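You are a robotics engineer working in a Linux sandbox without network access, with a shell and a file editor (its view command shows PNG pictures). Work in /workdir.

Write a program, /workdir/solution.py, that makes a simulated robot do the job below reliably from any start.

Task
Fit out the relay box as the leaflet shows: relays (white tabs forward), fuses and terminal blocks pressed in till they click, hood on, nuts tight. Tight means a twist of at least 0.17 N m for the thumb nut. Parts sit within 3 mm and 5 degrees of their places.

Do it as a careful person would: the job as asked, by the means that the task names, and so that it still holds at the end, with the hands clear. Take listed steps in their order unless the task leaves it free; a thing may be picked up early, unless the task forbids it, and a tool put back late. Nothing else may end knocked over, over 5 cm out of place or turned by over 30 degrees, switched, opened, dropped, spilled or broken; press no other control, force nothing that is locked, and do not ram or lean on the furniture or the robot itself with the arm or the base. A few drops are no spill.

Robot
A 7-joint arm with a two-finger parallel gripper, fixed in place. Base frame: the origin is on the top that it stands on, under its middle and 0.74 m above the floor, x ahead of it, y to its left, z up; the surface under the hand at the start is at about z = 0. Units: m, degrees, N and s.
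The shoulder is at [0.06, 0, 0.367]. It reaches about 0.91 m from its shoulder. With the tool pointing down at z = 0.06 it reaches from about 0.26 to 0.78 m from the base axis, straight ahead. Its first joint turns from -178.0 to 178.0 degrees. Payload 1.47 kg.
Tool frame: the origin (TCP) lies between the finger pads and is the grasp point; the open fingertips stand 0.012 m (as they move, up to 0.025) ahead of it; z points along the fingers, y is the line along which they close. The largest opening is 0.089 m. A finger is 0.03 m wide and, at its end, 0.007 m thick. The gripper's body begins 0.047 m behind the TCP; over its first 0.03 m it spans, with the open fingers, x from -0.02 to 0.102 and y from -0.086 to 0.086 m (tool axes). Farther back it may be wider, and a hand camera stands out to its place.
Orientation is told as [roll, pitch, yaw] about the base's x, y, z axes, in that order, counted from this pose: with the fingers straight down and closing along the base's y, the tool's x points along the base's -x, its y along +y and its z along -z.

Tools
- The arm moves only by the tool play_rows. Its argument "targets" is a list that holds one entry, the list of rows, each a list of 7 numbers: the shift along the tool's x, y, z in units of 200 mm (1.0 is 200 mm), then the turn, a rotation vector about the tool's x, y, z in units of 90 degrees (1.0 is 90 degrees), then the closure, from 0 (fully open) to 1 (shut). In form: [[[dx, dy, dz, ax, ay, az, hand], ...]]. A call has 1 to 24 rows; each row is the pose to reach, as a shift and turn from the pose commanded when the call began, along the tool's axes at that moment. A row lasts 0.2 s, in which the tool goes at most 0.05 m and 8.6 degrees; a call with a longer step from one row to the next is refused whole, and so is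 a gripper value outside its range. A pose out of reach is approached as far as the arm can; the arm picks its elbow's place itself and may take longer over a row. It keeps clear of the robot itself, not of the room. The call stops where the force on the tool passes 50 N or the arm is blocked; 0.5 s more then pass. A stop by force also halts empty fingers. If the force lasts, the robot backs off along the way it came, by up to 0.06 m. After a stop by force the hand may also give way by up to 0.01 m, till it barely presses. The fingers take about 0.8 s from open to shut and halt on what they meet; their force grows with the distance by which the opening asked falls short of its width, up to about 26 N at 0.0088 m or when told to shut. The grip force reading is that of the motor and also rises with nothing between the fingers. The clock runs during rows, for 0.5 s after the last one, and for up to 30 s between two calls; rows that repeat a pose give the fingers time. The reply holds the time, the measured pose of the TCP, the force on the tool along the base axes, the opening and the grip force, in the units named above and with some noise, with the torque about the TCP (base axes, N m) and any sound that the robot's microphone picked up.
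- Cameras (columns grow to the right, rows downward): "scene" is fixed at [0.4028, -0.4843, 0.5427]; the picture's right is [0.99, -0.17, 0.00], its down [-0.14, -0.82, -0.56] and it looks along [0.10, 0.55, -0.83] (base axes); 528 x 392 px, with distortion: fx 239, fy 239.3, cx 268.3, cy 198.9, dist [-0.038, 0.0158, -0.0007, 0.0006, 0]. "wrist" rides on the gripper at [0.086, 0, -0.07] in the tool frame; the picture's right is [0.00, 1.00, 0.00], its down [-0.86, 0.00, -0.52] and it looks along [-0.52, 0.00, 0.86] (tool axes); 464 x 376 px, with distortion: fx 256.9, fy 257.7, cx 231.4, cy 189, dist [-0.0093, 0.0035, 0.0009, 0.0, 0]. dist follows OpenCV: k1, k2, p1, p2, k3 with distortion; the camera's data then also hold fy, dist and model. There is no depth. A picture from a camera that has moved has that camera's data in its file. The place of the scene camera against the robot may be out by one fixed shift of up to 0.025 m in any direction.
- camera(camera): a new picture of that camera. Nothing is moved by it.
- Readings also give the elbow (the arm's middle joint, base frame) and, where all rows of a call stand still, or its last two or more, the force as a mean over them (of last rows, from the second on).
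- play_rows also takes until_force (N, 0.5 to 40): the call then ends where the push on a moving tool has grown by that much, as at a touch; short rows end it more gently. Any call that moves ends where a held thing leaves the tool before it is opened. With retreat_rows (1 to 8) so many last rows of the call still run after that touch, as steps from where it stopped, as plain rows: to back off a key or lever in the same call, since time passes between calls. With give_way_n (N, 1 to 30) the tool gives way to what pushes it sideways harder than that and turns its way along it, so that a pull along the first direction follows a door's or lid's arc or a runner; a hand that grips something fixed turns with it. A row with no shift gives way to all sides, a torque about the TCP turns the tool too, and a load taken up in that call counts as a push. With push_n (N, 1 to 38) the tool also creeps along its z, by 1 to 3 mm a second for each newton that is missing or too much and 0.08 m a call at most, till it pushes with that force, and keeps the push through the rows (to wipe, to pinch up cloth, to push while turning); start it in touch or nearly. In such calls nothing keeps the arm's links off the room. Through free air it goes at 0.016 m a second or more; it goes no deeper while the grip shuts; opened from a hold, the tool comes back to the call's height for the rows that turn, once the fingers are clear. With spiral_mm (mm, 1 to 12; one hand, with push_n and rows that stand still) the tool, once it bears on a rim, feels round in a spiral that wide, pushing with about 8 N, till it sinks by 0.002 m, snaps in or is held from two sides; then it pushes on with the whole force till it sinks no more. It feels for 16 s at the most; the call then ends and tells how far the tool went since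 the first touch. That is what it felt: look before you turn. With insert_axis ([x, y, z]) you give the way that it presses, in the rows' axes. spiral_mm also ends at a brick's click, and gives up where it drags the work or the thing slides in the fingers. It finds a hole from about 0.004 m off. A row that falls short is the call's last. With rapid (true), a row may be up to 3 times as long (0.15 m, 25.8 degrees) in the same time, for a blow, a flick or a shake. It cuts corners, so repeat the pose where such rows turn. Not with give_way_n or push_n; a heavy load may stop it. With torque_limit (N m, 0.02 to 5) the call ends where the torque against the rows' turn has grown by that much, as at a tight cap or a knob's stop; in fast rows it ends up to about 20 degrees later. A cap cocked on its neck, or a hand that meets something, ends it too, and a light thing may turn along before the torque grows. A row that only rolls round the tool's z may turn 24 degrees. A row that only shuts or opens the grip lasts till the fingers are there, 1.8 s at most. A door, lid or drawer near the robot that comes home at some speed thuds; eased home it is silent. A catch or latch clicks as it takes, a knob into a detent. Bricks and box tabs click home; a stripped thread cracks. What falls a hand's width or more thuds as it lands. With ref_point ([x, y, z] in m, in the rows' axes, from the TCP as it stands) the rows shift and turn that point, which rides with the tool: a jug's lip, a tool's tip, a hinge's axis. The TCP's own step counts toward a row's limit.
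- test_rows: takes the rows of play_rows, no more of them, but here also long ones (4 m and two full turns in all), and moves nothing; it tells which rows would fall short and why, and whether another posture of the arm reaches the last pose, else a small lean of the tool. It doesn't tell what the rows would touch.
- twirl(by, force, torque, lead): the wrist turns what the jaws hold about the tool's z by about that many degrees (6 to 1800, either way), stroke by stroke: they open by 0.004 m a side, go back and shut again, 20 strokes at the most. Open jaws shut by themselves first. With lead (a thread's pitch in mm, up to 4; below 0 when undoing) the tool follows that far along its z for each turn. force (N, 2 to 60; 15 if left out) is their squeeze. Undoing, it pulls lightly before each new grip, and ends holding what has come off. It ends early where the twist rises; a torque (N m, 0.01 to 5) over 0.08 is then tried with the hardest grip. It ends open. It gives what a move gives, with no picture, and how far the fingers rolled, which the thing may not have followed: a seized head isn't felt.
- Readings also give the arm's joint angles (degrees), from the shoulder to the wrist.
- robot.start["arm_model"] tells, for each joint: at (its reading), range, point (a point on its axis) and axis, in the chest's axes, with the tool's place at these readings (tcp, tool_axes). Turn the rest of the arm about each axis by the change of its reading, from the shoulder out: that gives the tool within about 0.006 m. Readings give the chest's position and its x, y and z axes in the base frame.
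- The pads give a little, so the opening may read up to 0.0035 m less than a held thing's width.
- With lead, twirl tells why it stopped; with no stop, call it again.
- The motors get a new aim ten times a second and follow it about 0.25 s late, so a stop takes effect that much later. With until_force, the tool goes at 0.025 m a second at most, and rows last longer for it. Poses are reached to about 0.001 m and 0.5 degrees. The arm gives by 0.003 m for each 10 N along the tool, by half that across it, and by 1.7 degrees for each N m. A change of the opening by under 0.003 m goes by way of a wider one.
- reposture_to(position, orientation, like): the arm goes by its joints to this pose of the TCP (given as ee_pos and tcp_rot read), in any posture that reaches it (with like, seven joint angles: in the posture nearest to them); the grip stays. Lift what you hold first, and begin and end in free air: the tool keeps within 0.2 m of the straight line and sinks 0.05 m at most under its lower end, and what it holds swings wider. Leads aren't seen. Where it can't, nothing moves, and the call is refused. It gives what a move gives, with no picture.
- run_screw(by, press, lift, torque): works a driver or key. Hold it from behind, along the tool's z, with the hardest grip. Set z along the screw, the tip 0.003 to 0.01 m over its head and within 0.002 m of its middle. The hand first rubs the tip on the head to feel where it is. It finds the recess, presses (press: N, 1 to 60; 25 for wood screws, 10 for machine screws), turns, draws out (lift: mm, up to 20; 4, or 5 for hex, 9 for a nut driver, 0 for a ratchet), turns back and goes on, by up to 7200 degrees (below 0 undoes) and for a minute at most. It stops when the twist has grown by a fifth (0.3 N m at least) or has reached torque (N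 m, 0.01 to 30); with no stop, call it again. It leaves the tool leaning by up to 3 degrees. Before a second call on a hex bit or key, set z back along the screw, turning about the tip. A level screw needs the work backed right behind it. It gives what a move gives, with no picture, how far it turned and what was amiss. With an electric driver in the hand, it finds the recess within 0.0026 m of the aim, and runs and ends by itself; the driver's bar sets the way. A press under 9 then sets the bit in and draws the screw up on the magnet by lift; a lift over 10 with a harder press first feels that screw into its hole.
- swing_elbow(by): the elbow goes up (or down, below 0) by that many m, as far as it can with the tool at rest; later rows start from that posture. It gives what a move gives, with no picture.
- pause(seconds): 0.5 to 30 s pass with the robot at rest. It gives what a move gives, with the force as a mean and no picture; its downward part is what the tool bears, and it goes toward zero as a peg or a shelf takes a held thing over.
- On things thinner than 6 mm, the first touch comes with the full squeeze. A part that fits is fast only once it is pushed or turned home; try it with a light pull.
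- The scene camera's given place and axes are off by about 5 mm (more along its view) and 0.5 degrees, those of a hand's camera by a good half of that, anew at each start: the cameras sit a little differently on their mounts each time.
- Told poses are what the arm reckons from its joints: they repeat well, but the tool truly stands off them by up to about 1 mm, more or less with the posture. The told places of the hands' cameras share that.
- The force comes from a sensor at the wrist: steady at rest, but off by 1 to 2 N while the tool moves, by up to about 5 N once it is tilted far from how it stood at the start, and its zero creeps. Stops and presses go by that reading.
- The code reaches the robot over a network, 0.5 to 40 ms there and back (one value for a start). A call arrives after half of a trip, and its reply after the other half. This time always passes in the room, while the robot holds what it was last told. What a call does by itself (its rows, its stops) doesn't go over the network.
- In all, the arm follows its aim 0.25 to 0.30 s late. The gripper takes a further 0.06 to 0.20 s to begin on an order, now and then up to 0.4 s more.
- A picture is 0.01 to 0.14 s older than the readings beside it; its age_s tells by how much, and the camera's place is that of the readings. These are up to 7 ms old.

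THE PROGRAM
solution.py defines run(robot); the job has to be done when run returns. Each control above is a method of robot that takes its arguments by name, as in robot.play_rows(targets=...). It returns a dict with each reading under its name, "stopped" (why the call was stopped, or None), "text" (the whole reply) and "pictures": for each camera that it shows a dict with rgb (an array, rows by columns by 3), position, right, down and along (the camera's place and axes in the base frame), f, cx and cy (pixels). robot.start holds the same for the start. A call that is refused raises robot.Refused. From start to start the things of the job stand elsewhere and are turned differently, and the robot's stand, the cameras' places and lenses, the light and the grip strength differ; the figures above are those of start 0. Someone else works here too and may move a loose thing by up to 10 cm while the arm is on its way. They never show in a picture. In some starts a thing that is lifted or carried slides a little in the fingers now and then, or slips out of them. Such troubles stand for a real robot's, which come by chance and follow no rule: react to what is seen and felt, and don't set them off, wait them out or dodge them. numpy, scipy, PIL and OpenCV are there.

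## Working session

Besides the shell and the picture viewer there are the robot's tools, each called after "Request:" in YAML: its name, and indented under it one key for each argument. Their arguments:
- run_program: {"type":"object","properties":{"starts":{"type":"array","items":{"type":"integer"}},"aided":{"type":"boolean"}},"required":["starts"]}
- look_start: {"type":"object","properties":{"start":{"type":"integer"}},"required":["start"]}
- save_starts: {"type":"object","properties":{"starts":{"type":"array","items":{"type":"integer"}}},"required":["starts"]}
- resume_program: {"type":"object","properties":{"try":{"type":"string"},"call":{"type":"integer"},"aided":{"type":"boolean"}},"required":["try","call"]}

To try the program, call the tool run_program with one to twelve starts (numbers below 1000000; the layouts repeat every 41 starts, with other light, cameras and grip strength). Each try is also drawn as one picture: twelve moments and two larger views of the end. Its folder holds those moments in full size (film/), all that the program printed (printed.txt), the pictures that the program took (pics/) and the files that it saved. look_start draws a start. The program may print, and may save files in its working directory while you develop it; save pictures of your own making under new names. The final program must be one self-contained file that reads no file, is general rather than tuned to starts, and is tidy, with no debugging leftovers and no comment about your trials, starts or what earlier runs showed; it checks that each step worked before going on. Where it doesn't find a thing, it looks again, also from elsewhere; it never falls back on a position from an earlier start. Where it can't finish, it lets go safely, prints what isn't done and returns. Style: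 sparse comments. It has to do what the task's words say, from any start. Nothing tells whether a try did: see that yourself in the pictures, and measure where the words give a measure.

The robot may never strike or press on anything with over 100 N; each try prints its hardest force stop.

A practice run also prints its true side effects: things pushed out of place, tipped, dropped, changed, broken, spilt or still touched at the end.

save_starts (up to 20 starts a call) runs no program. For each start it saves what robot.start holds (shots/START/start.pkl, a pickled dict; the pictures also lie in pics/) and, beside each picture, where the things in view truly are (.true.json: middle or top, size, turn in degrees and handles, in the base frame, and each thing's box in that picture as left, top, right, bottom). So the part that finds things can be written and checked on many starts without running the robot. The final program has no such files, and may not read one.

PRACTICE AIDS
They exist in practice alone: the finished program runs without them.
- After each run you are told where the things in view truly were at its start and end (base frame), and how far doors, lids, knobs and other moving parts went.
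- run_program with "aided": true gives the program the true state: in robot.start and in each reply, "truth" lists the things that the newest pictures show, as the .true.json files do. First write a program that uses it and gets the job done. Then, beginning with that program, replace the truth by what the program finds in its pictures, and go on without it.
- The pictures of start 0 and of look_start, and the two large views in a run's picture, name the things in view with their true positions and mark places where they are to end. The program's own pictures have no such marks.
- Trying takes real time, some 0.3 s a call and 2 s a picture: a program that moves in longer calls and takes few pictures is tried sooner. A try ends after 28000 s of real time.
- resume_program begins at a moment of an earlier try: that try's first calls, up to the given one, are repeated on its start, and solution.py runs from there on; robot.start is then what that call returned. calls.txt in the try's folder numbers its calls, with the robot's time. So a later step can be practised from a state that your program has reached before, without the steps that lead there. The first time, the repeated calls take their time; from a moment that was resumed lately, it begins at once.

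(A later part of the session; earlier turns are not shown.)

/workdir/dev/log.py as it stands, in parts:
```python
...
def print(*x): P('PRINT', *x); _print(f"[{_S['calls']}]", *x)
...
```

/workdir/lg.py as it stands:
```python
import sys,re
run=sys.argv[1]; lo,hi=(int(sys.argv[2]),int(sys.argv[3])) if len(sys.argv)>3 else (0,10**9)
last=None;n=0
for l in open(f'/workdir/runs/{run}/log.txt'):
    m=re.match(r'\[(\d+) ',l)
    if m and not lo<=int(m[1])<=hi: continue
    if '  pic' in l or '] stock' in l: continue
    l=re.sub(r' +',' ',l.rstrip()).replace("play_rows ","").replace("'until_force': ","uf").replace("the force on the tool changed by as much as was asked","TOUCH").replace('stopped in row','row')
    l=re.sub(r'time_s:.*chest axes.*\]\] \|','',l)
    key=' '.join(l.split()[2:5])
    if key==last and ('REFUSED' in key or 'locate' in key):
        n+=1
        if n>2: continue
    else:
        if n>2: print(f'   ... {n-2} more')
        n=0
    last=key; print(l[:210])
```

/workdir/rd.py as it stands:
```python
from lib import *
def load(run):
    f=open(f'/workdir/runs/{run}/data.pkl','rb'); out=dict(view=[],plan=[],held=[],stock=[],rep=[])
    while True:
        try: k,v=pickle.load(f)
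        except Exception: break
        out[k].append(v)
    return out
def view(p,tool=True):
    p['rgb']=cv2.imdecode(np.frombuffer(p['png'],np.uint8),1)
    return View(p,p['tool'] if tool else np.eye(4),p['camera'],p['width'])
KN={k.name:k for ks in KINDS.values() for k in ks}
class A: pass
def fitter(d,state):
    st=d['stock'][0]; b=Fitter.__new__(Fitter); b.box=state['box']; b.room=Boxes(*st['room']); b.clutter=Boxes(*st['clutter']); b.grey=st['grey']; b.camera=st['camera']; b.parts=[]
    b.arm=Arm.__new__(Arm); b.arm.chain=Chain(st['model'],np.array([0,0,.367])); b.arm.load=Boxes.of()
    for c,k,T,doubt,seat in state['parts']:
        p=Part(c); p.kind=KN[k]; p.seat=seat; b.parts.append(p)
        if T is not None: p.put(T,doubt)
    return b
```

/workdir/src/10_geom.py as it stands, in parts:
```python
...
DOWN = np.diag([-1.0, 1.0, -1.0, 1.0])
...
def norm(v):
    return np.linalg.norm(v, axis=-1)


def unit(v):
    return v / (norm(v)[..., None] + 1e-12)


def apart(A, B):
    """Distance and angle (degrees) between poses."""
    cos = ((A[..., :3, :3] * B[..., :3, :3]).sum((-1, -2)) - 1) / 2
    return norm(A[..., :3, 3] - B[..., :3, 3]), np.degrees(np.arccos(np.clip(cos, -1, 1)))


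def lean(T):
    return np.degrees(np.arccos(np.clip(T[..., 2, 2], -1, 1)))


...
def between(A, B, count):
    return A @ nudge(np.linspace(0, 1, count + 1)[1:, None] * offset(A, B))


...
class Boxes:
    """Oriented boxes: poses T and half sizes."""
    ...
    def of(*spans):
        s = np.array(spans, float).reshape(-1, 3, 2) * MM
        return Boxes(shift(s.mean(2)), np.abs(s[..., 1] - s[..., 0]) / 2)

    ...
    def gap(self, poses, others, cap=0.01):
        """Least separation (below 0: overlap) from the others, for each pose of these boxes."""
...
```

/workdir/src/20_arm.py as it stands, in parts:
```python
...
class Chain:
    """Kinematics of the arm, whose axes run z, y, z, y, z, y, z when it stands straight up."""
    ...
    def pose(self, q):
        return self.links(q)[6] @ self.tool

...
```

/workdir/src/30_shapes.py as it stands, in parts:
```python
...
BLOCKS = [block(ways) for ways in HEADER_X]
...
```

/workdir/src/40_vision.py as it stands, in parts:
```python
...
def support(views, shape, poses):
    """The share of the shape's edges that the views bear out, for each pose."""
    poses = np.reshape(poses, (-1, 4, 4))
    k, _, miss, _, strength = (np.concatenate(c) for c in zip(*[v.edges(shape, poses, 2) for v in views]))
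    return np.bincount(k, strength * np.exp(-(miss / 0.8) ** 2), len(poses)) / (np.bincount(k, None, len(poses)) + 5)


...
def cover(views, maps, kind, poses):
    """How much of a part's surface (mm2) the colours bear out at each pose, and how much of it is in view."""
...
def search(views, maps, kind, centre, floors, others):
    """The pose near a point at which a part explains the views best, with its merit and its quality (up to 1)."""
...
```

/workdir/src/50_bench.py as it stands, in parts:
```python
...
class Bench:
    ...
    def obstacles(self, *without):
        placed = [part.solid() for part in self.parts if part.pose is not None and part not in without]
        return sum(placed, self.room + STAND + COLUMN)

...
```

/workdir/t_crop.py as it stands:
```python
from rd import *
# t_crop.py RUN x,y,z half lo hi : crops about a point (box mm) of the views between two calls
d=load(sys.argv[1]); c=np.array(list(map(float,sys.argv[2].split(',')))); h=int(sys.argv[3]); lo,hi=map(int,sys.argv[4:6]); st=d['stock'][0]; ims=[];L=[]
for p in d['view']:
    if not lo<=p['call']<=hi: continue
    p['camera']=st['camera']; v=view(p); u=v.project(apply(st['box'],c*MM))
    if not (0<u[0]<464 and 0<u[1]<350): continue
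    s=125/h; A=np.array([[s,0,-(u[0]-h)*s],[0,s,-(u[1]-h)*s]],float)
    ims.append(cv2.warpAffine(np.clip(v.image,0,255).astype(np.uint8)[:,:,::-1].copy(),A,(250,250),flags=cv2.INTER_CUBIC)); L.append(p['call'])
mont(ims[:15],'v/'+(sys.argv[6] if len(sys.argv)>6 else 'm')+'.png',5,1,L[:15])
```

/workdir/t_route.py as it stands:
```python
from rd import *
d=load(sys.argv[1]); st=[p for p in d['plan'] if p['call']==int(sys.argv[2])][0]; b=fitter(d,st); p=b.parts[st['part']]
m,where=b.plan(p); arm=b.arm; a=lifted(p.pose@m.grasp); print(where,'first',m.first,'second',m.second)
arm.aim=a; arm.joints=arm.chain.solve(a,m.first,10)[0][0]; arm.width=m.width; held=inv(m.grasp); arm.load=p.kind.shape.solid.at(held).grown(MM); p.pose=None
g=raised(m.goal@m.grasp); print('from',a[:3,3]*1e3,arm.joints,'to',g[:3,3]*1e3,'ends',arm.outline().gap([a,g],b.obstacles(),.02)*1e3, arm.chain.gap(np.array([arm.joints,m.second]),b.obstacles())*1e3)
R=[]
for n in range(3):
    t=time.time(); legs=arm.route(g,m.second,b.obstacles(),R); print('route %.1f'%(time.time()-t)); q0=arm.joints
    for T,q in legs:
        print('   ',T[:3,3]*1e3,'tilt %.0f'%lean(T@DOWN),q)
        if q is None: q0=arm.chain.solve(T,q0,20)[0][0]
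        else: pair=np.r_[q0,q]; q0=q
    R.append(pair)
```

View /workdir/v/m.png

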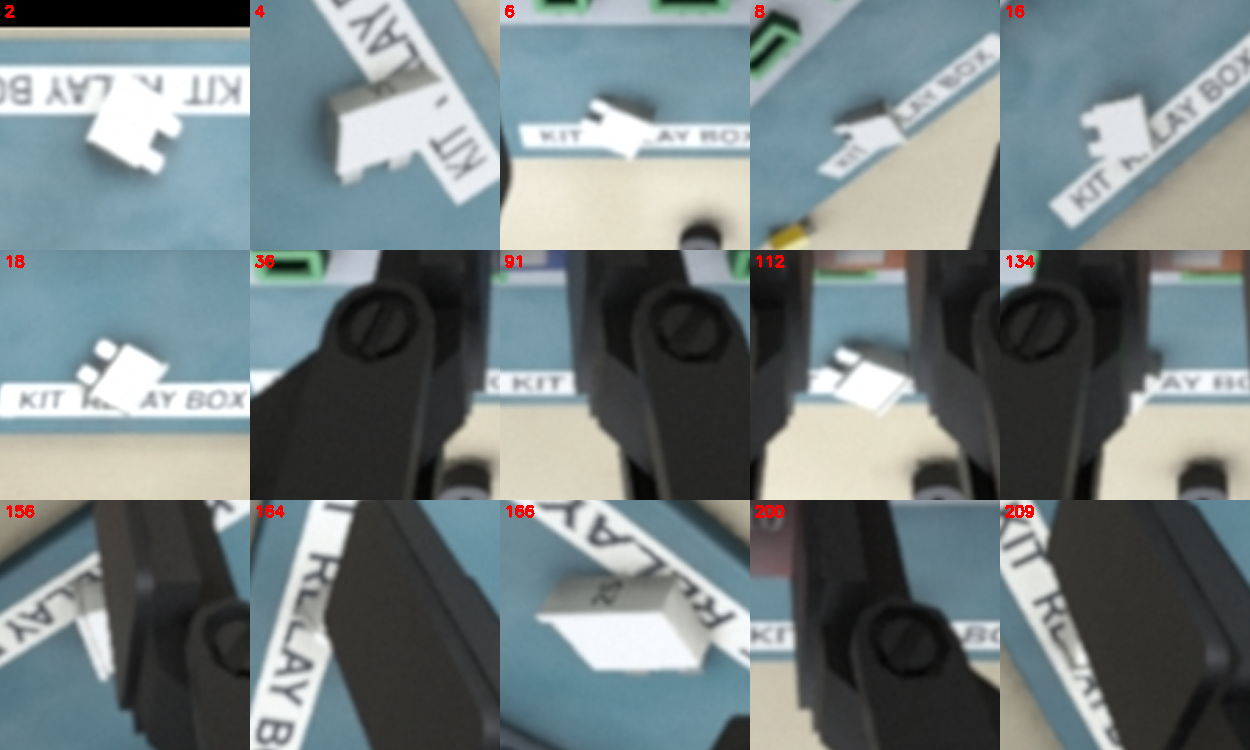

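View /workdir/v/n.png

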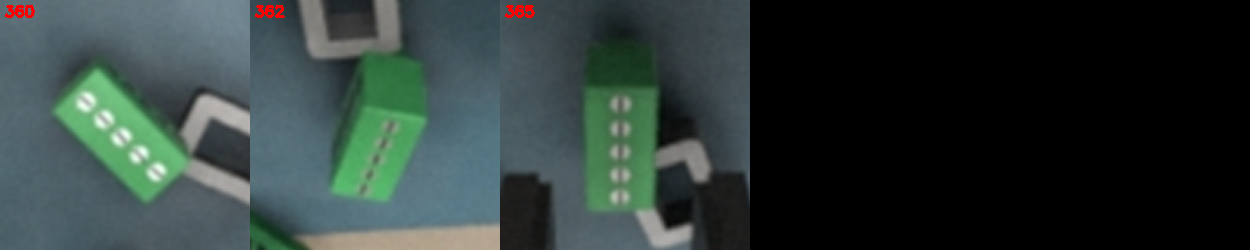

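```bash
cd /workdir; export OMP_NUM_THREADS=1 OPENBLAS_NUM_THREADS=1; cat > t_blk.py <<'E'
from rd import *
import glob
from multiprocessing import Pool
cv2.setNumThreads(1)
np.set_printoptions(precision=2,suppress=True,linewidth=200)
def cases(run):
    d=load(run); out=[]
    for st in d['plan']:
        c,k,T,*_=st['parts'][st['part']]
        V=[p for p in d['view'] if p['call']<=st['call']][-3:]
        if c!='green' or V[-1]['call']!=st['call'] or 'inspect' not in V[-1]['who']: continue
        V=[p for p in V if 'inspect' in p['who']]
        b=fitter(d,st); p=b.parts[st['part']]; views=[view(q) for q in V]
        out.append((run,st['call'],b,p,views))
    return out
def one(run):
    R=[]
    for run,call,b,p,views in cases(run):
        maps,floors,others=b.maps(views,p),b.floors(p),b.obstacles(p); row=[]
        for kind in BLOCKS:
            if abs(kind.name-p.kind.name)>1: continue
            T,m,q=search(views,maps,kind,p.last,floors,others); g,t=cover(views,maps,kind,T[None])
            row.append((kind.name,T,m,q,support(views,kind.shape,T)[0],g[0]/len(views),t[0]/len(views)))
        R.append((run,call,p.kind.name,len(views),row))
    return R
if __name__=='__main__':
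    R=sum(Pool(2).map(one,sys.argv[1:]),[]); pickle.dump(R,open('/tmp/blk.pkl','wb'))
    for run,call,k,n,row in R:
        print(run[-2:],call,k,n,'lean %.0f'%lean(row[0][1]),' | '.join('%d m%.2f q%.2f e%.2f %d/%d'%(r[0],*r[2:]) for r in sorted(row,key=lambda r:r[0])))
E
time python t_blk.py 018_start74 018_start75 018_start78 018_start53 017_start48 017_start68
```

```text
74 341 3 2 lean 0 3 m2.22 q0.67 e0.61 339/434 | 4 m1.92 q0.58 e0.48 321/454
74 362 6 2 lean 0 5 m2.25 q0.63 e0.58 379/529 | 6 m2.28 q0.67 e0.49 458/512
74 396 5 2 lean 0 4 m2.53 q0.79 e0.65 431/436 | 5 m2.65 q0.70 e0.65 478/611 | 6 m3.00 q0.81 e0.67 604/617
74 440 5 3 lean 0 4 m2.25 q0.73 e0.53 414/430 | 5 m2.39 q0.65 e0.60 415/571 | 6 m2.76 q0.78 e0.65 523/564
74 483 4 3 lean 0 3 m1.94 q0.61 e0.52 294/402 | 4 m2.28 q0.75 e0.58 383/399 | 5 m2.22 q0.62 e0.56 377/534
74 527 5 3 lean 0 4 m2.32 q0.73 e0.58 400/436 | 5 m2.33 q0.63 e0.58 403/586 | 6 m2.66 q0.74 e0.61 511/580
74 542 4 2 lean 90 3 m2.39 q0.73 e0.60 411/453 | 4 m2.84 q0.80 e0.65 552/557 | 5 m2.34 q0.58 e0.38 571/707
74 584 5 2 lean 0 4 m2.42 q0.82 e0.71 399/405 | 5 m2.54 q0.69 e0.66 428/570 | 6 m3.03 q0.84 e0.75 557/573
74 596 5 2 lean 0 4 m2.50 q0.78 e0.63 435/445 | 5 m2.71 q0.71 e0.68 476/616 | 6 m3.09 q0.82 e0.72 601/623
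74 642 5 3 lean 0 4 m2.68 q0.81 e0.68 465/481 | 5 m2.80 q0.72 e0.69 510/660 | 6 m3.22 q0.83 e0.73 645/682
74 653 5 2 lean 0 4 m2.25 q0.74 e0.62 344/370 | 5 m2.31 q0.65 e0.66 337/502 | 6 m2.61 q0.77 e0.68 439/480
75 421 4 2 lean 90 3 m2.34 q0.72 e0.60 393/445 | 4 m2.95 q0.84 e0.74 526/540 | 5 m2.28 q0.56 e0.49 455/694
75 464 5 2 lean 0 4 m2.40 q0.77 e0.60 414/418 | 5 m2.58 q0.70 e0.65 455/583 | 6 m2.28 q0.62 e0.54 424/581
75 500 3 2 lean 0 3 m2.08 q0.67 e0.63 271/360 | 4 m1.80 q0.63 e0.41 327/363
75 521 6 2 lean 0 5 m2.30 q0.75 e0.56 414/418 | 6 m2.64 q0.78 e0.65 474/501
78 521 6 2 lean 0 5 m2.62 q0.69 e0.63 485/615 | 6 m3.10 q0.83 e0.70 617/624
78 541 5 2 lean 0 4 m2.53 q0.80 e0.67 416/420 | 5 m2.76 q0.74 e0.74 453/586 | 6 m2.49 q0.67 e0.61 445/586
78 560 4 2 lean 0 3 m2.23 q0.71 e0.64 320/391 | 4 m2.61 q0.82 e0.73 399/415 | 5 m2.08 q0.55 e0.58 311/581
78 580 3 2 lean 0 3 m2.42 q0.72 e0.73 319/432 | 4 m1.89 q0.53 e0.53 271/485
53 367 3 2 lean 0 3 m2.37 q0.71 e0.70 326/427 | 4 m2.03 q0.61 e0.54 317/443
53 387 6 2 lean 0 5 m2.50 q0.68 e0.59 466/584 | 6 m2.85 q0.79 e0.64 567/573
53 407 4 2 lean 180 3 m1.82 q0.59 e0.49 275/372 | 4 m2.68 q0.84 e0.74 416/420 | 5 m2.13 q0.56 e0.57 337/580
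53 427 5 2 lean 90 4 m2.12 q0.72 e0.60 307/341 | 5 m2.33 q0.73 e0.71 300/376 | 6 m1.87 q0.58 e0.53 264/390
53 448 5 2 lean 90 4 m2.26 q0.71 e0.55 401/440 | 5 m2.62 q0.76 e0.67 448/502 | 6 m2.23 q0.62 e0.53 404/544
48 324 5 2 lean 0 4 m2.32 q0.74 e0.54 436/442 | 5 m2.50 q0.67 e0.57 482/608 | 6 m2.38 q0.65 e0.41 564/611
48 341 5 3 lean 90 4 m2.65 q0.77 e0.57 542/549 | 5 m3.02 q0.79 e0.65 629/659 | 6 m2.78 q0.68 e0.47 681/747
48 363 5 2 lean 90 4 m2.74 q0.78 e0.63 530/546 | 5 m3.04 q0.76 e0.68 610/698 | 6 m2.64 q0.62 e0.57 542/785
48 385 5 3 lean 90 4 m2.76 q0.78 e0.63 540/570 | 5 m3.07 q0.79 e0.67 633/685 | 6 m2.70 q0.64 e0.59 551/780
48 424 6 2 lean 0 5 m2.39 q0.65 e0.57 439/581 | 6 m2.84 q0.79 e0.63 575/581
48 444 4 2 lean 0 3 m2.12 q0.66 e0.56 342/426 | 4 m2.52 q0.78 e0.64 431/444 | 5 m1.99 q0.52 e0.50 336/591
48 464 3 2 lean 90 3 m2.17 q0.67 e0.62 316/408 | 4 m1.70 q0.52 e0.42 289/442
48 487 3 3 lean 180 3 m2.32 q0.81 e0.67 330/331 | 4 m1.84 q0.56 e0.50 278/435
48 515 3 2 lean 90 3 m2.48 q0.80 e0.72 357/376 | 4 m1.93 q0.60 e0.48 330/428
68 409 4 2 lean 0 3 m2.18 q0.67 e0.60 332/419 | 4 m2.56 q0.80 e0.66 432/437 | 5 m2.00 q0.52 e0.53 317/586
68 429 6 2 lean 0 5 m2.72 q0.73 e0.71 462/588 | 6 m3.12 q0.85 e0.75 590/596
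68 449 3 2 lean 0 3 m2.33 q0.71 e0.70 310/411 | 4 m1.89 q0.55 e0.55 259/440
68 471 5 2 lean 90 4 m2.88 q0.81 e0.68 546/555 | 5 m3.28 q0.85 e0.76 640/656 | 6 m2.74 q0.65 e0.63 526/760
68 488 5 3 lean 90 4 m2.86 q0.83 e0.70 523/528 | 5 m3.19 q0.86 e0.76 611/620 | 6 m2.77 q0.69 e0.63 539/710
68 510 5 2 lean 90 4 m2.66 q0.77 e0.60 528/533 | 5 m3.24 q0.84 e0.75 638/653 | 6 m2.71 q0.64 e0.59 549/774
real	0m42.055s
user	1m19.519s
sys	0m0.266s
```

```bash
cd /workdir; grep -h "push_n': 25" runs/01[678]_*/log.txt | wc -l;  grep -h "push_n': 25" runs/01[678]_*/log.txt | grep -c snap; grep -E "push_n': (30|36)" runs/01[678]_*/log.txt | grep -v start74 | cut -c1-220; grep "snap" runs/01[678]_*/log.txt | grep -v -E "push_n': (25|30)|pic" | cut -c1-200; grep -h "push_n': 25" runs/01[678]_*/log.txt | grep snap | grep -oE "\[[^]]*\] *$" | tr -d '[],' | awk '{d=sqrt($1*$1+$2*$2)*1000; h[int(d)]++; z[int(-$3*1000)]++} END{for(k in h)print "lateral",k,h[k]; for(k in z)print "z",k,z[k]}' | sort
```

```text
347
343
lateral 0 338
lateral 1 4
lateral 2 1
z 0 105
z 4 1
z 5 134
z 6 94
z 7 7
z 8 2
```

```bash
cd /workdir; grep -E "black|twirl" runs/018_start75/log.txt | cut -c1-110 | head -70; python lg.py 018_start78 366 430 | cut -c1-170 | grep -v -E "uf[347]"; python lg.py 018_start55 50 70 | cut -c1-170 | grep -v -E "uf[347]"
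```

```text
[18 24s] stock black nut [-125.7 -192.4   10.3] lean 13
[18 24s] stock black nut [-299.  -172.1   20.2] lean 90
[564 936s]   locate black nut q0.75 [-125.1 -192.5   10.2] lean 12 2 from 1
[564 936s]   shown black nut -0.31 s0.09 [0. 0. 0. 0. 0. 0.]
[564 936s]   locate black nut q0.52 [-299.3 -190.5   12.2] lean 90 2 from 20
[564 936s] PLAN black nut stand c7 w24+8 tilt 24/30 [-125.1 -192.5   10.2] -> [ 120.  -240.     8.9]
[567 942s]   shown black nut 0.78 s0.78 [-0.4 -0.1  0.   0.  -0.  -0. ]
[587 970s]   locate black nut q0.71 [ 121.  -240.     9.2] lean 0 2 from 1
[587 970s] PLAN black nut seat c6 w24+8 tilt 0/0 [ 121.  -240.     9.2] -> [87. 17. 84.]
[592 978s]   shown black nut 0.7 s0.80 [-0.  -0.1  0.  -0.   0.   0. ]
[604 1056s]      twirl {'by': 1800, 'force': 15, 'torque': 0.25, 'lead': 1.0} [ 87.   16.5 108.8] F [ 0.8 -0.7
[605 1117s]      twirl {'by': 1800, 'force': 15, 'torque': 0.25, 'lead': 1.0} [ 86.8  16.8 106.1] F [ 0.4 -0.4
[606 1141s]      twirl {'by': 1800, 'force': 15, 'torque': 0.25, 'lead': 1.0} [ 87.2  16.5 105.6] F [ 0.7 -0.3
[615 1153s]   locate black nut q0.25 [-299.2 -192.7   12.3] lean 90 2 from 2
[618 1156s]   locate black nut q0.11 [-297.  -192.8   12.5] lean 90 3 from 3
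[618 1156s]   locate black nut q0.03 [-230.8 -195.8   42.6] lean 105 1 from 13
[618 1156s]   locate black nut q0.51 [-299.6 -192.9   12.1] lean 90 1 from 27
[623 1163s]   locate black nut q0.24 [-298.4 -208.    12.5] lean 90 2 from 15
[626 1167s]   locate black nut q0.15 [-300.6 -214.5   12.1] lean 90 3 from 22
[626 1167s]   locate black nut q0.06 [-210.7 -197.8   48. ] lean 103 1 from 23
[626 1167s]   locate black nut q0.52 [-297.1 -194.2   12.2] lean 90 1 from 24
[631 1176s]   locate black nut q0.26 [-306.5 -199.5   12.3] lean 90 2 from 11
[634 1180s]   locate black nut q0.16 [-303.7 -214.6   12.2] lean 90 3 from 21
[634 1180s]   locate black nut q0.36 [-276.8 -193.2   12.2] lean 90 1 from 57
[634 1180s]   locate black nut q0.53 [-295.9 -193.2   12.2] lean 90 1 from 22
[639 1188s]   locate black nut q0.27 [-291.3 -213.4   12.2] lean 90 2 from 21
[642 1193s]   locate black nut q0.23 [-297.9 -214.7   18.5] lean 78 3 from 23
[642 1193s]   locate black nut q0.03 [-214.5 -197.3   45. ] lean 103 1 from 17
[642 1193s]   locate black nut q0.52 [-291.  -193.3   12.1] lean 90 1 from 20
[642 1193s] PRINT black nut: it could not be made out
[647 1203s]   locate black nut q0.25 [-302.4 -208.3   12. ] lean 90 2 from 19
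[650 1208s]   locate black nut q0.16 [-293.3 -213.3   12. ] lean 90 3 from 20
[650 1208s]   locate black nut q0.04 [-225.2 -195.9   39.5] lean 155 1 from 10
[650 1208s]   locate black nut q0.53 [-294.6 -193.2   12.2] lean 90 1 from 21
[655 1215s]   locate black nut q0.27 [-296.3 -209.9   12.2] lean 90 2 from 17
[658 1220s]   locate black nut q0.14 [-294.5 -209.5   12.4] lean 90 3 from 16
[658 1220s]   locate black nut q0.05 [-211.3 -197.6   47.8] lean 105 1 from 21
[658 1220s]   locate black nut q0.54 [-299.1 -193.9   12.1] lean 90 1 from 26
[663 1228s]   locate black nut q0.28 [-301. -208.   12.] lean 90 2 from 14
[666 1233s]   locate black nut q0.17 [-301.3 -215.3   12.3] lean 90 3 from 22
[666 1233s]   locate black nut q0.03 [-221.2 -197.5   45.3] lean 104 1 from 16
[666 1233s]   locate black nut q0.53 [-344.4 -192.7   12.2] lean 90 1 from 15
[670 1240s]   locate black nut q-0.02 [-350.2 -214.7   12.2] lean 90 2 from 23
[670 1240s] PRINT black nut: it could not be made out
[674 1244s]   locate black nut q0.51 [-298.6 -193.4   12.2] lean 90 1 from 67
[679 1252s]   locate black nut q0.27 [-309.  -211.9   12.4] lean 90 2 from 21
[682 1257s]   locate black nut q0.15 [-302.1 -205.6   12.1] lean 90 3 from 13
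[682 1257s]   locate black nut q0.03 [-227.3 -196.4   39.8] lean 135 1 from 10
[682 1257s]   locate black nut q0.54 [-297.  -193.4   12.3] lean 90 1 from 24
[687 1263s]   locate black nut q0.25 [-301.9 -201.3   12.2] lean 90 2 from 9
[690 1267s]   locate black nut q0.17 [-301.6 -211.5   12.5] lean 90 3 from 19
[690 1267s]   locate black nut q0.52 [-190.3 -197.3   53.5] lean 102 1 from 40
[694 1274s]   locate black nut q0.04 [-191.3 -187.    68.6] lean 149 2 from 18
[708 1291s]   locate black nut q0.08 [   0.6 -120.    17.5] lean 0 3 from 2
[708 1291s]   locate black nut q0.48 [-15.8  25.7  85.4] lean 38 1 from 38
[712 1298s]   locate black nut q0.19 [-12.1  19.5  82.8] lean 0 2 from 8
[712 1298s]   locate black nut q0.57 [   0.2 -119.4   17.9] lean 0 2 from 12
[712 1298s] PRINT black nut: it could not be made out
[716 1307s]   locate black nut q0.70 [   1.4 -120.2   17.5] lean 0 2 from 1
[716 1307s] PLAN black nut seat c6 w24+8 tilt 0/0 [   1.4 -120.2   17.5] -> [-87.  17.  84.]
[719 1311s]   shown black nut 0.63 s0.64 [-0.4  0.3  0.  -0.   0.  -0. ]
[731 1390s]      twirl {'by': 1800, 'force': 15, 'torque': 0.25, 'lead': 1.0} [-87.   16.3 107.1] F [ 0.2  0.5
[732 1451s]      twirl {'by': 1800, 'force': 15, 'torque': 0.25, 'lead': 1.0} [-87.5  16.4 104.9] F [ 0.4  0.5
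[733 1476s]      twirl {'by': 1800, 'force': 15, 'torque': 0.25, 'lead': 1.0} [-87.2  16.5 103.8] F [ 0.3  0.6
[366 611s] in hand [0. 0. 0. 0. 0. 0.] w27.9
[369 616s] {uf2} [-100.3 -239.1 26. ] F [0.8 1.7 0.6] w27.9 row 6: TOUCH; th
[376 625s] locate purple fuse q0.76 [-100.3 -240.4 5.1] lean 87 2 from 1
[376 625s] PLAN purple fuse stand c12 w28+8 tilt 37/50 [-100.3 -240.4 5.1] -> [215. -20. 28.]
[381 633s] shown purple fuse 1.0 s0.64 [-0.2 0.4 -0. -0. 0. 0. ]
[385 640s] took w27.9 [ 0.4 0. 0.2 -0.2 -0.2 -0.1]
[385 640s] PRINT purple fuse: no clear way
[386 643s] pause {'seconds': 1} [-100.1 -261.1 67.7] F [ 1.3 1.6 -0.1] w27.9
[397 660s] locate purple fuse q0.78 [-100.2 -252. 5.1] lean 87 2 from 3
[401 666s] locate purple fuse q0.77 [-100.6 -251.5 4.9] lean 87 2 from 1
[401 666s] PLAN purple fuse stand c12 w28+8 tilt 42/45 [-100.6 -251.5 4.9] -> [165. -20. 28.]
[406 675s] shown purple fuse 1.0 s0.70 [ 0.1 -0.2 -0. -0. -0. -0.1]
[410 681s] took w27.6 [ 0. 0. 0.4 -0. 0. 0. ]
[413 684s] REFUSED reposture_to it found no way there; nothing moved [ 65.7 9.2 -6.9 126.4 -49.5 53.8 -38. ] [ -56.8 33.2 5.1 131.4 -113.3 -46.5 22. ]
[415 689s] swing True [-126. 64. 71. 152. -48. 22. -60.] [ -57. 33. 5. 131. -113. -46. 22.]
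[417 691s] in hand [0. 0. 0. 0. 0. 0.] w27.6
[421 698s] pause {'seconds': 0.8} [189.5 -19.5 39.7] F [0.6 0.8 0.8] w27.6
[421 698s] proud -0.1 off [-0.2 0.5 -0.1 0. 0.2 0.2]
[421 698s] proud -0.1 off [-0.2 0.5 -0.1 0. 0.2 0.2]
[423 701s] PLAN purple fuse seat c4 w12+8 tilt 0/0 [165. -20. 28.] -> [18. -3. 48.]
[424 702s] PRINT purple fuse: no clear way
[430 711s] locate purple fuse q0.72 [165.4 -19.6 28.2] lean 0 2 from 1
[430 711s] PLAN purple fuse seat c5 w12+8 tilt 0/0 [165.4 -19.6 28.2] -> [18. -3. 48.]
[52 114s] locate blue relay q0.51 [ 409. -116.6 21.8] lean 0 3 from 1
[52 114s] PLAN blue relay seat c9 w28+8 tilt 0/0 [ 409. -116.6 21.8] -> [-54. 43. 51.]
[56 123s] shown blue relay 0.73 s0.21 [ 0. 0.2 -0. -0. 0. -0.1]
[60 130s] took w28.5 [ 0.4 0. 0.2 0. 0.1 -0. ]
[62 132s] REFUSED reposture_to it found no way there; nothing moved [ 147.8 -9.3 -148.9 146.1 155.9 -12. -64.7] [ 32.2 0. 0. 125. 0. 55. 38.6]
[64 137s] swing True [168. -56. -97. 92. 124. -83. -98.] [ 32. 0. 0. 125. 0. 55. 39.]
[64 137s] PRINT blue relay: no clear way
[65 139s] pause {'seconds': 1} [138.4 103.3 279.5] F [-0.2 0. 0. ] w28.5
```

```bash
cd /workdir; export OMP_NUM_THREADS=1 OPENBLAS_NUM_THREADS=1; cat > t_rep.py <<'E'
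from rd import *
import glob
np.set_printoptions(precision=0,suppress=True,linewidth=200)
R=[]
for run in sorted(glob.glob('runs/01[789]_*')+glob.glob('runs/02*')):
    d=load(run[5:]); 
    if not d['stock']: continue
    ch=Chain(d['stock'][0]['model'],np.array([0,0,.367]))
    for r in d['rep']:
        q0,q1=r['q0'],np.array(r['like']); q=np.linspace(q0,q1,40); T=ch.pose(q); p=T[:,:3,3]; a,b=p[0],p[-1]
        foot=a+np.clip((p-a)@(b-a)/(norm(b-a)**2+1e-9),0,1)[:,None]*(b-a)
        sl=np.concatenate([T[:1],between(T[0],T[-1],39)])
        tilt=lean(T@DOWN); up=T[:,2,:3]; 
        ang=lambda u,v:np.degrees(np.arccos(np.clip(u@v,-1,1)))
        f=dict(dev=norm(p-foot).max()*1e3,sink=(min(a[2],b[2])-p[:,2].min())*1e3,rot=apart(T[0],T[-1])[1],rotdev=apart(T,sl)[1].max(),tilt=tilt.max()-max(tilt[0],tilt[-1]),up0=ang(up,up[0]).max(),up01=ang(up[-1],up[0]),upx=ang(up,up[0]).max()-ang(up[-1],up[0]),upn=np.minimum(ang(up,up[0]),ang(up,up[-1])).max(),jmax=np.abs(q1-q0).max(),self=ch.gap(q,Boxes.of((0,1,0,1,-900,-899))).min()*1e3)
        R.append((run[-2:],r['call'],r['held']>0,'q1' in r,f,q0,q1,r.get('q1')))
pickle.dump(R,open('/tmp/rep.pkl','wb'))
for held in (False,True):
    ok=[r for r in R if r[2]==held and r[3]]; no=[r for r in R if r[2]==held and not r[3]]; print('held',held,len(ok),len(no))
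    for k in R[0][4]:
        a=np.array([r[4][k] for r in ok]); b=np.array([r[4][k] for r in no])
        print('  ',k,'ok',np.percentile(a,[0,50,90,99,100]),'no',np.percentile(b,[0,10,50,90,100]) if len(b) else '')
    print('   off-like',np.percentile([np.abs(r[7]-r[6]).max() for r in ok],[50,90,99,100]))
E
python t_rep.py; python t_crop.py 018_start75 0,-120,17 40 0 18 m;  python t_crop.py 018_start75 -299,-190,12 60 0 626 n
```

```text
held False 1701 1
   dev ok [  0.  13.  64. 139. 175.] no [27. 27. 27. 27. 27.]
   sink ok [ 0.  0.  5. 37. 40.] no [0. 0. 0. 0. 0.]
   rot ok [  0. 101. 154. 180. 180.] no [116. 116. 116. 116. 116.]
   rotdev ok [  0.   3.  17. 178. 180.] no [9. 9. 9. 9. 9.]
   tilt ok [ 0.  0.  0.  6. 24.] no [0. 0. 0. 0. 0.]
   up0 ok [ 0. 23. 45. 68. 89.] no [16. 16. 16. 16. 16.]
   up01 ok [ 0. 20. 45. 66. 74.] no [16. 16. 16. 16. 16.]
   upx ok [-0.  0.  2. 17. 49.] no [0. 0. 0. 0. 0.]
   upn ok [ 0. 13. 25. 45. 66.] no [9. 9. 9. 9. 9.]
   jmax ok [  4.  76. 159. 225. 307.] no [102. 102. 102. 102. 102.]
   self ok [ 38. 126. 130. 130. 130.] no [130. 130. 130. 130. 130.]
   off-like [  1.   4.  16. 143.]
held True 423 97
   dev ok [  0.  28.  74. 150. 175.] no [  5.  14.  79. 159. 179.]
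   sink ok [ 0.  0. 12. 37. 39.] no [ 0.  0. 24. 36. 39.]
   rot ok [  0.  55. 150. 180. 180.] no [  4.  68. 109. 162. 180.]
   rotdev ok [  0.   1.  20. 176. 179.] no [  2.   7.  21. 176. 179.]
   tilt ok [ 0.  0.  2. 10. 14.] no [ 0.  0.  0. 18. 34.]
   up0 ok [  0.   1.  71.  99. 113.] no [ 15.  26.  87.  90. 100.]
   up01 ok [  0.   0.  71.  98. 113.] no [  0.   0.  87.  90. 100.]
   upx ok [ 0.  0.  3. 11. 20.] no [-0.  0.  0. 18. 40.]
   upn ok [ 0.  1. 37. 59. 66.] no [11. 25. 49. 58. 71.]
   jmax ok [  3.  70. 139. 175. 206.] no [ 77.  94. 124. 180. 286.]
   self ok [ 57. 128. 130. 130. 130.] no [ 52.  79.  99. 116. 129.]
   off-like [ 1.  5. 12. 90.]
```

View /workdir/v/m.png

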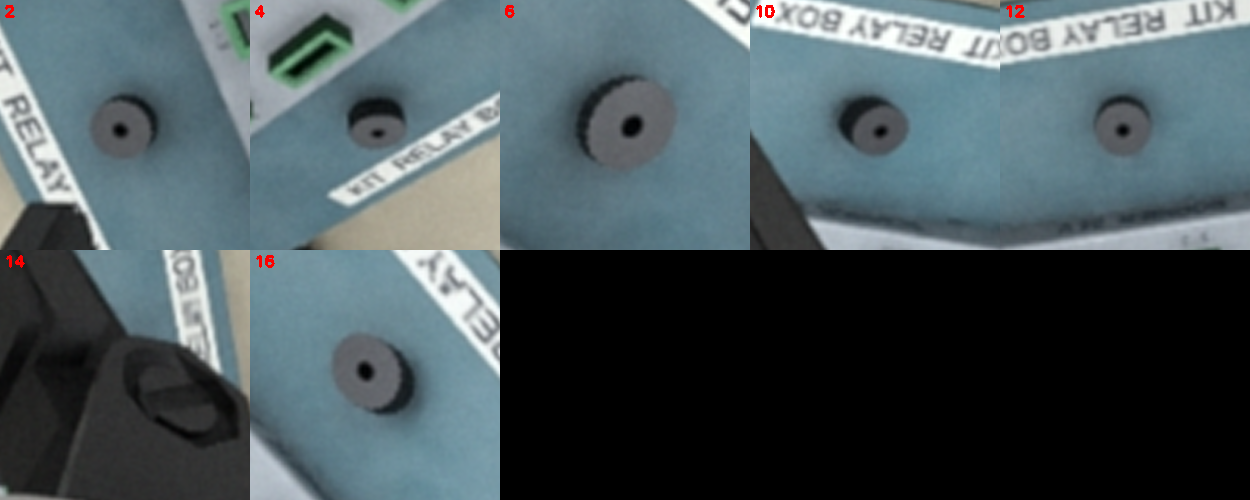

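View /workdir/v/n.png

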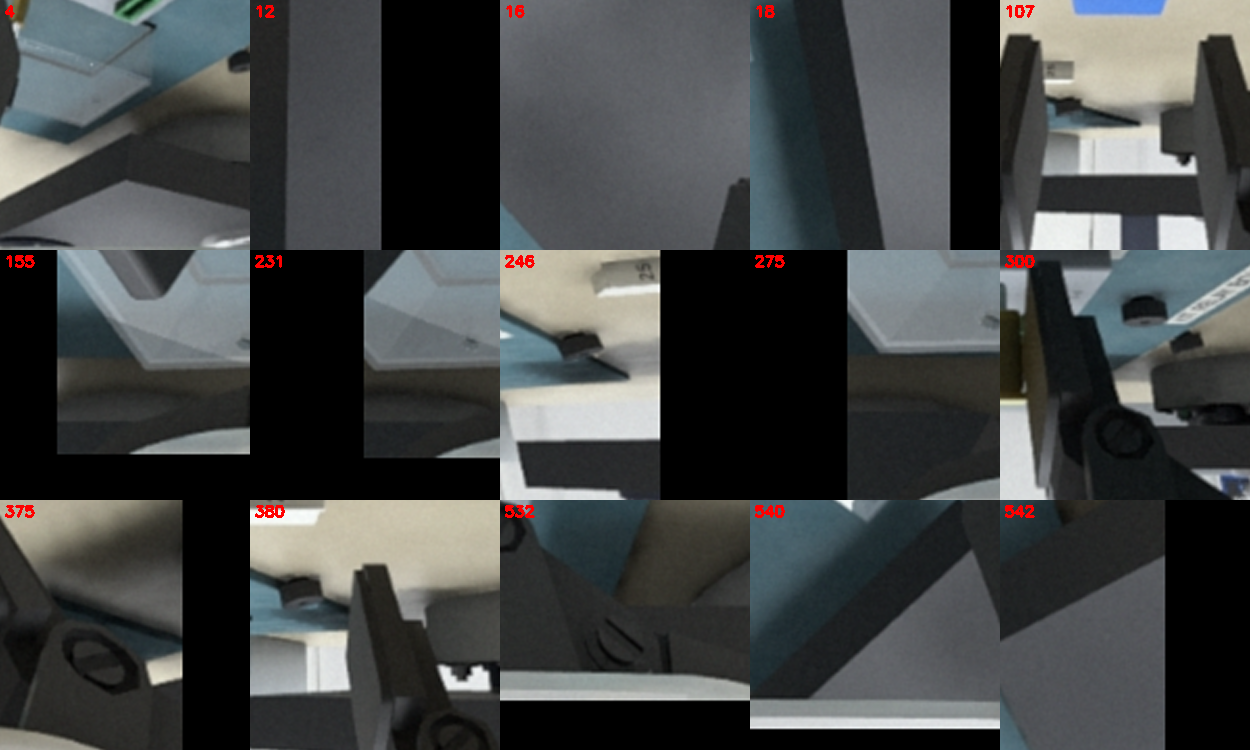

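```bash
cd /workdir; export OMP_NUM_THREADS=1 OPENBLAS_NUM_THREADS=1; cat > t_rep2.py <<'E'
from rd import *
np.set_printoptions(precision=0,suppress=True,linewidth=200)
R=[r for r in pickle.load(open('/tmp/rep.pkl','rb')) if r[2]]
d=load('017_start41'); ch=Chain(d['stock'][0]['model'],np.array([0,0,.367]))
ang=lambda u,v:np.degrees(np.arccos(np.clip((u*v).sum(-1),-1,1)))
F=[]
for r in R:
    q=np.linspace(r[5],r[6],41); T=ch.pose(q); sl=np.concatenate([T[:1],between(T[0],T[-1],40)]); up=T[:,2,:3]; f=dict(r[4]); t=np.linspace(0,1,41)[:,None]
    f['updev']=ang(up,sl[:,2,:3]).max(); f['uplin']=ang(up,unit(up[0]*(1-t)+up[-1]*t)).max()
    f['upsum']=(ang(up,up[0])+ang(up,up[-1])-ang(up[0],up[-1])).max()
    z=T[:,:3,2]; f['zdev']=ang(z,sl[:,:3,2]).max(); f['zlin']=ang(z,unit(z[0]*(1-t)+z[-1]*t)).max(); f['zsum']=(ang(z,z[0])+ang(z,z[-1])-ang(z[0],z[-1])).max()
    f['tiltlin']=np.abs(lean(T@DOWN)-np.linspace(lean(T[0]@DOWN),lean(T[-1]@DOWN),41)).max(); f['tiltmin']=min(lean(T[0]@DOWN),lean(T[-1]@DOWN))-lean(T@DOWN).min()
    f['rotsum']=(apart(T,T[0])[1]+apart(T,T[-1])[1]-apart(T[0],T[-1])[1]).max()
    f['upslmin']=ang(up[:,None],sl[None,:,2,:3]).min(1).max(); f['rotslmin']=apart(T[:,None],sl[None])[1].min(1).max()
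    f['uplen']=ang(up[1:],up[:-1]).sum()-ang(up[0],up[-1])
    for j in range(7): f[f'dq{j+1}']=abs(r[6][j]-r[5][j])
    F.append(f)
ok=np.array([r[3] for r in R]); res=[]
for k in F[0]:
    x=np.array([f[k] for f in F]); e=[(((x>t)==ok).sum(),t) for t in np.unique(x.round(1))]; res.append((*min(e),k))
print(sorted(res)[:10])
k=sorted(res)[0][2]; t=sorted(res)[0][1]
for r,f in zip(R,F):
    if (f[k]>t)==r[3]: print(r[0],r[1],r[3],'%.0f'%f[k],r[5],r[6],'' if r[7] is None else np.abs(r[7]-r[6]).max().round(),{a:round(f[a]) for a in ('dev','sink','up01','rot')})
E
python t_rep2.py | head -50
```

```text
[(np.int64(37), np.float64(15.0), 'uplin'), (np.int64(55), np.float64(43.7), 'upn'), (np.int64(57), np.float64(11.1), 'updev'), (np.int64(57), np.float64(54.9), 'dq6'), (np.int64(58), np.float64(74.5), 'up0'), (np.int64(58), np.float64(74.5), 'up01'), (np.int64(60), np.float64(10.3), 'upslmin'), (np.int64(65), np.float64(9.0), 'uplen'), (np.int64(65), np.float64(11.2), 'tiltlin'), (np.int64(66), np.float64(7.3), 'upsum')]
41 186 True 17 [-39.  35.  -3. 105.   4.  80.   2.] [  4.  41.  -7. 110.  72. -31. -34.] 2.0 {'dev': 74, 'sink': 38, 'up01': 90, 'rot': 90}
48 252 True 18 [-114.    6.   37.  153.  -79.   17.  -38.] [-42.  40.   3. 132.  56. -47. -10.] 2.0 {'dev': 71, 'sink': 2, 'up01': 71, 'rot': 132}
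48 293 True 34 [-36.  44. -20.  91. -35.  29. -96.] [-44.  42.  -0. 124.  55. -41. -14.] 2.0 {'dev': 84, 'sink': 0, 'up01': 87, 'rot': 170}
48 375 True 19 [-46.  17. -10. 151.  93. -41. -18.] [-76.  21. -12. 133.  71.  53.  34.] 90.0 {'dev': 60, 'sink': 36, 'up01': 90, 'rot': 98}
48 396 True 33 [-76.  58.  -8.  70. -25.  92. 144.] [-75.  19. -10. 134.  68.  47.  38.] 1.0 {'dev': 30, 'sink': 30, 'up01': 90, 'rot': 97}
48 526 True 20 [-97.  26. -24. 126. -80. -61.  22.] [-67.  37.  -5. 101.  14.  81.  10.] 1.0 {'dev': 163, 'sink': 23, 'up01': 99, 'rot': 111}
50 296 True 23 [ 35.  50.   7.  88.  40.  18. -67.] [33. 51. -5. 74. 18. 83. 22.] 1.0 {'dev': 22, 'sink': 18, 'up01': 63, 'rot': 92}
50 440 False 11 [ -17.   27.   -6.  157. -108.  -45.  -17.] [ 31.   3.  32. 141.  -3.  36.   6.]  {'dev': 154, 'sink': 26, 'up01': 43, 'rot': 58}
51 275 True 33 [  3.  52. -10.  81. -40.  68. 128.] [-16.  51.  -5.  77.  20.  90.  18.] 0.0 {'dev': 47, 'sink': 25, 'up01': 87, 'rot': 105}
51 509 True 40 [-41.  50.  -1.  78.   3.  92.   2.] [ -52.   39.    9.  105.   59.   54. -134.] 1.0 {'dev': 28, 'sink': 11, 'up01': 90, 'rot': 120}
52 79 True 18 [ 20.  43.   3.  93. -42.  69. -43.] [  23.   37.    2.  101.   73.   46. -122.] 2.0 {'dev': 79, 'sink': 28, 'up01': 90, 'rot': 90}
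56 135 False 14 [-27.  13.  -6. 141.  24.  61.  16.] [ 14.  30.  -0. 136.  71. -43. -18.]  {'dev': 71, 'sink': 36, 'up01': 87, 'rot': 89}
56 406 True 46 [-48.  52.   2.  74.  19.  88.  28.] [ -38.   32.   -5.  116.   70.   58. -142.] 1.0 {'dev': 13, 'sink': 0, 'up01': 90, 'rot': 142}
60 217 True 45 [ -62.   48.    8.   86.   20.   89. -154.] [-13.  42.  -5.  92.  21.  83.  18.] 0.0 {'dev': 21, 'sink': 3, 'up01': 90, 'rot': 149}
62 76 True 17 [16. 51.  2. 73. -1. 62. 33.] [  47.   46.   -8.   96. -101.   30.  134.] 2.0 {'dev': 42, 'sink': 5, 'up01': 61, 'rot': 63}
67 136 True 38 [ -8.  42.   4. 128.  46. -47. -11.] [-19.  43.  -3.  99. -62.  13. -98.] 1.0 {'dev': 108, 'sink': 10, 'up01': 87, 'rot': 180}
67 178 True 26 [ -46.   53.   36.   87.  -19.   97. -162.] [-36.  38.  19. 101. -84.  24. -86.] 2.0 {'dev': 85, 'sink': 29, 'up01': 87, 'rot': 90}
67 299 True 19 [ -17.   62.    6.   64.  -25.   28. -148.] [-46.  49.  -1.  77.  -0.  80.  -2.] 1.0 {'dev': 64, 'sink': 22, 'up01': 3, 'rot': 163}
68 318 True 18 [ -6.  42.  -1.  94. -44.  57. -55.] [  8.  37.  -6. 120.  69. -35. -26.] 1.0 {'dev': 166, 'sink': 34, 'up01': 87, 'rot': 139}
68 520 True 35 [ -63.   39.    3.  103.   33.   79. -152.] [  1.  37.  -7. 103. -27.  70. -34.] 1.0 {'dev': 39, 'sink': 26, 'up01': 90, 'rot': 93}
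53 204 False 15 [-28.  41.  -8.  94.  -9.  80. -20.] [ -1.  42.  -1. 109.  73. -33. -38.]  {'dev': 76, 'sink': 37, 'up01': 87, 'rot': 92}
54 118 True 31 [-145.   17.   42.  138.   -6.   73. -168.] [-37.  11. -17. 141. -19.  42. -38.] 1.0 {'dev': 34, 'sink': 13, 'up01': 64, 'rot': 94}
55 221 True 23 [78. 46.  4. 82. -6. 76. 43.] [ 72.  26. -21. 132. -25.  71. 158.] 0.0 {'dev': 52, 'sink': 14, 'up01': 72, 'rot': 134}
55 287 True 44 [87. 51.  1. 73. -5. 88. -5.] [ 71.  26. -20. 131. -25.  71. 158.] 0.0 {'dev': 65, 'sink': 8, 'up01': 87, 'rot': 177}
57 140 True 39 [-49.  43.  -0.  91.  -2.  86.  -3.] [ -26.   37.    4.  110.   79.   44. -134.] 0.0 {'dev': 14, 'sink': 14, 'up01': 90, 'rot': 120}
57 203 True 18 [-45.  25.   2. 112.   1.  85.   2.] [  7.  47. -11. 106.  75. -23. -34.] 2.0 {'dev': 40, 'sink': 30, 'up01': 87, 'rot': 87}
69 184 True 51 [-100.   35.   -6.  116.   72.   68. -151.] [-65.  58.  -4.  63.  17.  97.  18.] 1.0 {'dev': 16, 'sink': 1, 'up01': 99, 'rot': 121}
72 99 True 40 [-51.  47.  -7.  86.  24.  90.  18.] [ -33.   50.   10.   86.   56.   44. -114.] 1.0 {'dev': 27, 'sink': 15, 'up01': 90, 'rot': 145}
73 56 True 38 [-50.  57.   3.  63.  -4.  90.  -2.] [ -49.   49.   26.   99.   67.   43. -134.] 0.0 {'dev': 23, 'sink': 20, 'up01': 90, 'rot': 120}
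73 186 True 37 [-14.  66.  -6.  47.  21.  96.  26.] [ -17.   43.   -1.  100. -122.   26.  142.] 2.0 {'dev': 118, 'sink': 19, 'up01': 87, 'rot': 87}
74 157 True 19 [-43.  48.  -0.  65.   1. 107.   1.] [  3.  44.  -1. 120.  60. -40. -18.] 2.0 {'dev': 86, 'sink': 38, 'up01': 90, 'rot': 90}
75 113 True 37 [-6. 46.  0. 84.  8. 89. 10.] [ 57.  46. -22.  97. -85.  18. 126.] 1.0 {'dev': 131, 'sink': 25, 'up01': 90, 'rot': 92}
78 77 True 46 [ 75.  16. -45. 147.  -2.  65. 163.] [-44.  37.   1. 103.   1.  85.   2.] 1.0 {'dev': 57, 'sink': 3, 'up01': 90, 'rot': 120}
78 253 True 21 [-16.  18. -15. 150.  15. -15.   3.] [  47.   21.   -5.  115.   20.   65. -150.] 3.0 {'dev': 141, 'sink': 14, 'up01': 3, 'rot': 133}
79 336 False 13 [-33.  12.  -1. 144.  10.  66.   6.] [ 26.  25.  -7. 140.  82. -38. -22.]  {'dev': 77, 'sink': 38, 'up01': 87, 'rot': 87}
79 421 True 41 [-40.  48.  -1.  82.   3.  91.   2.] [ -2.  53.  -5.  78. -33.  85. 142.] 3.0 {'dev': 11, 'sink': 10, 'up01': 90, 'rot': 120}
97 310 True 46 [-44.  53.  -2.  73.  22.  90.  25.] [ -39.   32.   -5.  116.   70.   58. -142.] 1.0 {'dev': 14, 'sink': 0, 'up01': 90, 'rot': 141}
```

```bash
cd /workdir; export OMP_NUM_THREADS=1 OPENBLAS_NUM_THREADS=1; python t_route.py 018_start78 376 2>&1 | tail -12 | cut -c1-200; grep -H REFUSED runs/01[78]_*/log.txt | sed -E 's/runs.(.*)\/log.txt:\[([0-9]+) ([0-9]+)s\].*moved/\2 \3 \1/' | sort -n | head -5; grep -n -B12 -A3 "no clear way" runs/018_start78/log.txt | grep -v pic | cut -c1-150 | head -24
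```

```text
stand first [ 63.    32.86  -7.99 125.5  -51.55  42.71 -34.  ] second [ -70.2    47.81   -2.01  136.61 -112.65  -49.53   -6.  ]
from [395.73 283.29  68.19] [ 59.19  31.52  -5.64 126.16 -53.82  43.42 -34.  ] to [ 325.16 -127.07   76.82] ends [20. 20.] [100.38  49.79]
Traceback (most recent call last):
  File "/workdir/t_route.py", line 8, in <module>
    t=time.time(); legs=arm.route(g,m.second,b.obstacles(),R); print('route %.1f'%(time.time()-t)); q0=arm.joints
                        ~~~~~~~~~^^^^^^^^^^^^^^^^^^^^^^^^^^^^
  File "/workdir/src/20_arm.py", line 270, in route
    raise Trouble("no clear way")
lib.Trouble: no clear way
32 75 018_start75 [ 50.6  35.4  -1.5 104.9 -42.4  45.7 -62.2] [  47.2   45.2   -4.9   99.1 -108.9   37.2  142. ]
55 109 017_start48 [-106.1   -2.3   68.7  161.3  138.1  -17.5 -123.2] [-29.    8.5   2.  150.1  -1.   21.4 -26. ]
62 132 018_start55 [ 147.8   -9.3 -148.9  146.1  155.9  -12.   -64.7] [ 32.2   0.    0.  125.    0.   55.   38.6]
75 132 017_start51 [-40.4  40.5  -9.7  95.8  25.4  81.9  17.8] [  2.   42.3  13.8 108.4  83.1 -48.3 -42. ]
97 172 017_start44 [-83.8  29.4  42.9 161.9  20.6 -47.8 153.2] [ 10.2  52.1  -1.8  99.1  82.6 -37.5 -38. ]
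247-[366 611s]   in hand [0. 0. 0. 0. 0. 0.] w27.9
248-[368 614s]      play_rows {'until_force': 3} [ -99.8 -239.1   30.6] F [0.9 1.4 0.1] w27.9    
249-[369 616s]      play_rows {'until_force': 2} [-100.3 -239.1   26. ] F [0.8 1.7 0.6] w27.9 stopped in row 6: the force on the tool changed by as mu
252-[376 625s]   locate purple fuse q0.76 [-100.3 -240.4    5.1] lean 87 2 from 1
253-[376 625s] PLAN purple fuse stand c12 w28+8 tilt 37/50 [-100.3 -240.4    5.1] -> [215. -20.  28.]
255-[381 633s]   shown purple fuse 1.0 s0.64 [-0.2  0.4 -0.  -0.   0.   0. ]
256-[383 636s]      play_rows {'until_force': 4} [-100.1 -248.2   30.4] F [ 1.3  1.8 -0.3] w36.0    
257-[385 640s]      play_rows {'until_force': 7} [-100.  -261.1   67.6] F [0.8 1.7 0. ] w27.9    
258-[385 640s]   took w27.9 [ 0.4  0.   0.2 -0.2 -0.2 -0.1]
259:[385 640s] PRINT purple fuse: no clear way
260-[386 643s]      pause {'seconds': 1} [-100.1 -261.1   67.7] F [ 1.3  1.6 -0.1] w27.9    
261-[388 650s]      play_rows {'until_force': 3} [-100.5 -260.1   35.4] F [1.1 1.5 0.3] w27.9    
262-[389 651s]      play_rows {'until_force': 3} [-100.2 -259.8   30.3] F [0.9 1.6 0.6] w27.9 stopped in row 3: the force on the tool changed by as mu
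--
273-[410 681s]      play_rows {'until_force': 7} [-100.3 -276.3   67.5] F [0.9 1.7 0.1] w27.6    
274-[410 681s]   took w27.6 [ 0.   0.   0.4 -0.   0.   0. ]
275-[413 684s] REFUSED reposture_to it found no way there; nothing moved [ 65.7   9.2  -6.9 126.4 -49.5  53.8 -38. ] [ -56.8   33.2    5.1  131.4 -113
276-[415 689s]   swing True [-126.   64.   71.  152.  -48.   22.  -60.] [ -57.   33.    5.  131. -113.  -46.   22.]
278-[417 691s]   in hand [0. 0. 0. 0. 0. 0.] w27.6
279-[419 694s]      play_rows {'until_force': 3} [189.3 -20.   52.3] F [ 0.9  1.2 -0.2] w27.6    
280-[420 696s]      play_rows {'until_force': 3} [189.5 -19.4  39.7] F [0.8 1.1 1.1] w27.6 stopped in row 8: the force on the tool changed by as much 
281-[421 698s]      pause {'seconds': 0.8} [189.5 -19.5  39.7] F [0.6 0.8 0.8] w27.6    
282-[421 698s]   proud -0.1 off [-0.2  0.5 -0.1  0.   0.2  0.2]
283-[421 698s]   proud -0.1 off [-0.2  0.5 -0.1  0.   0.2  0.2]
```

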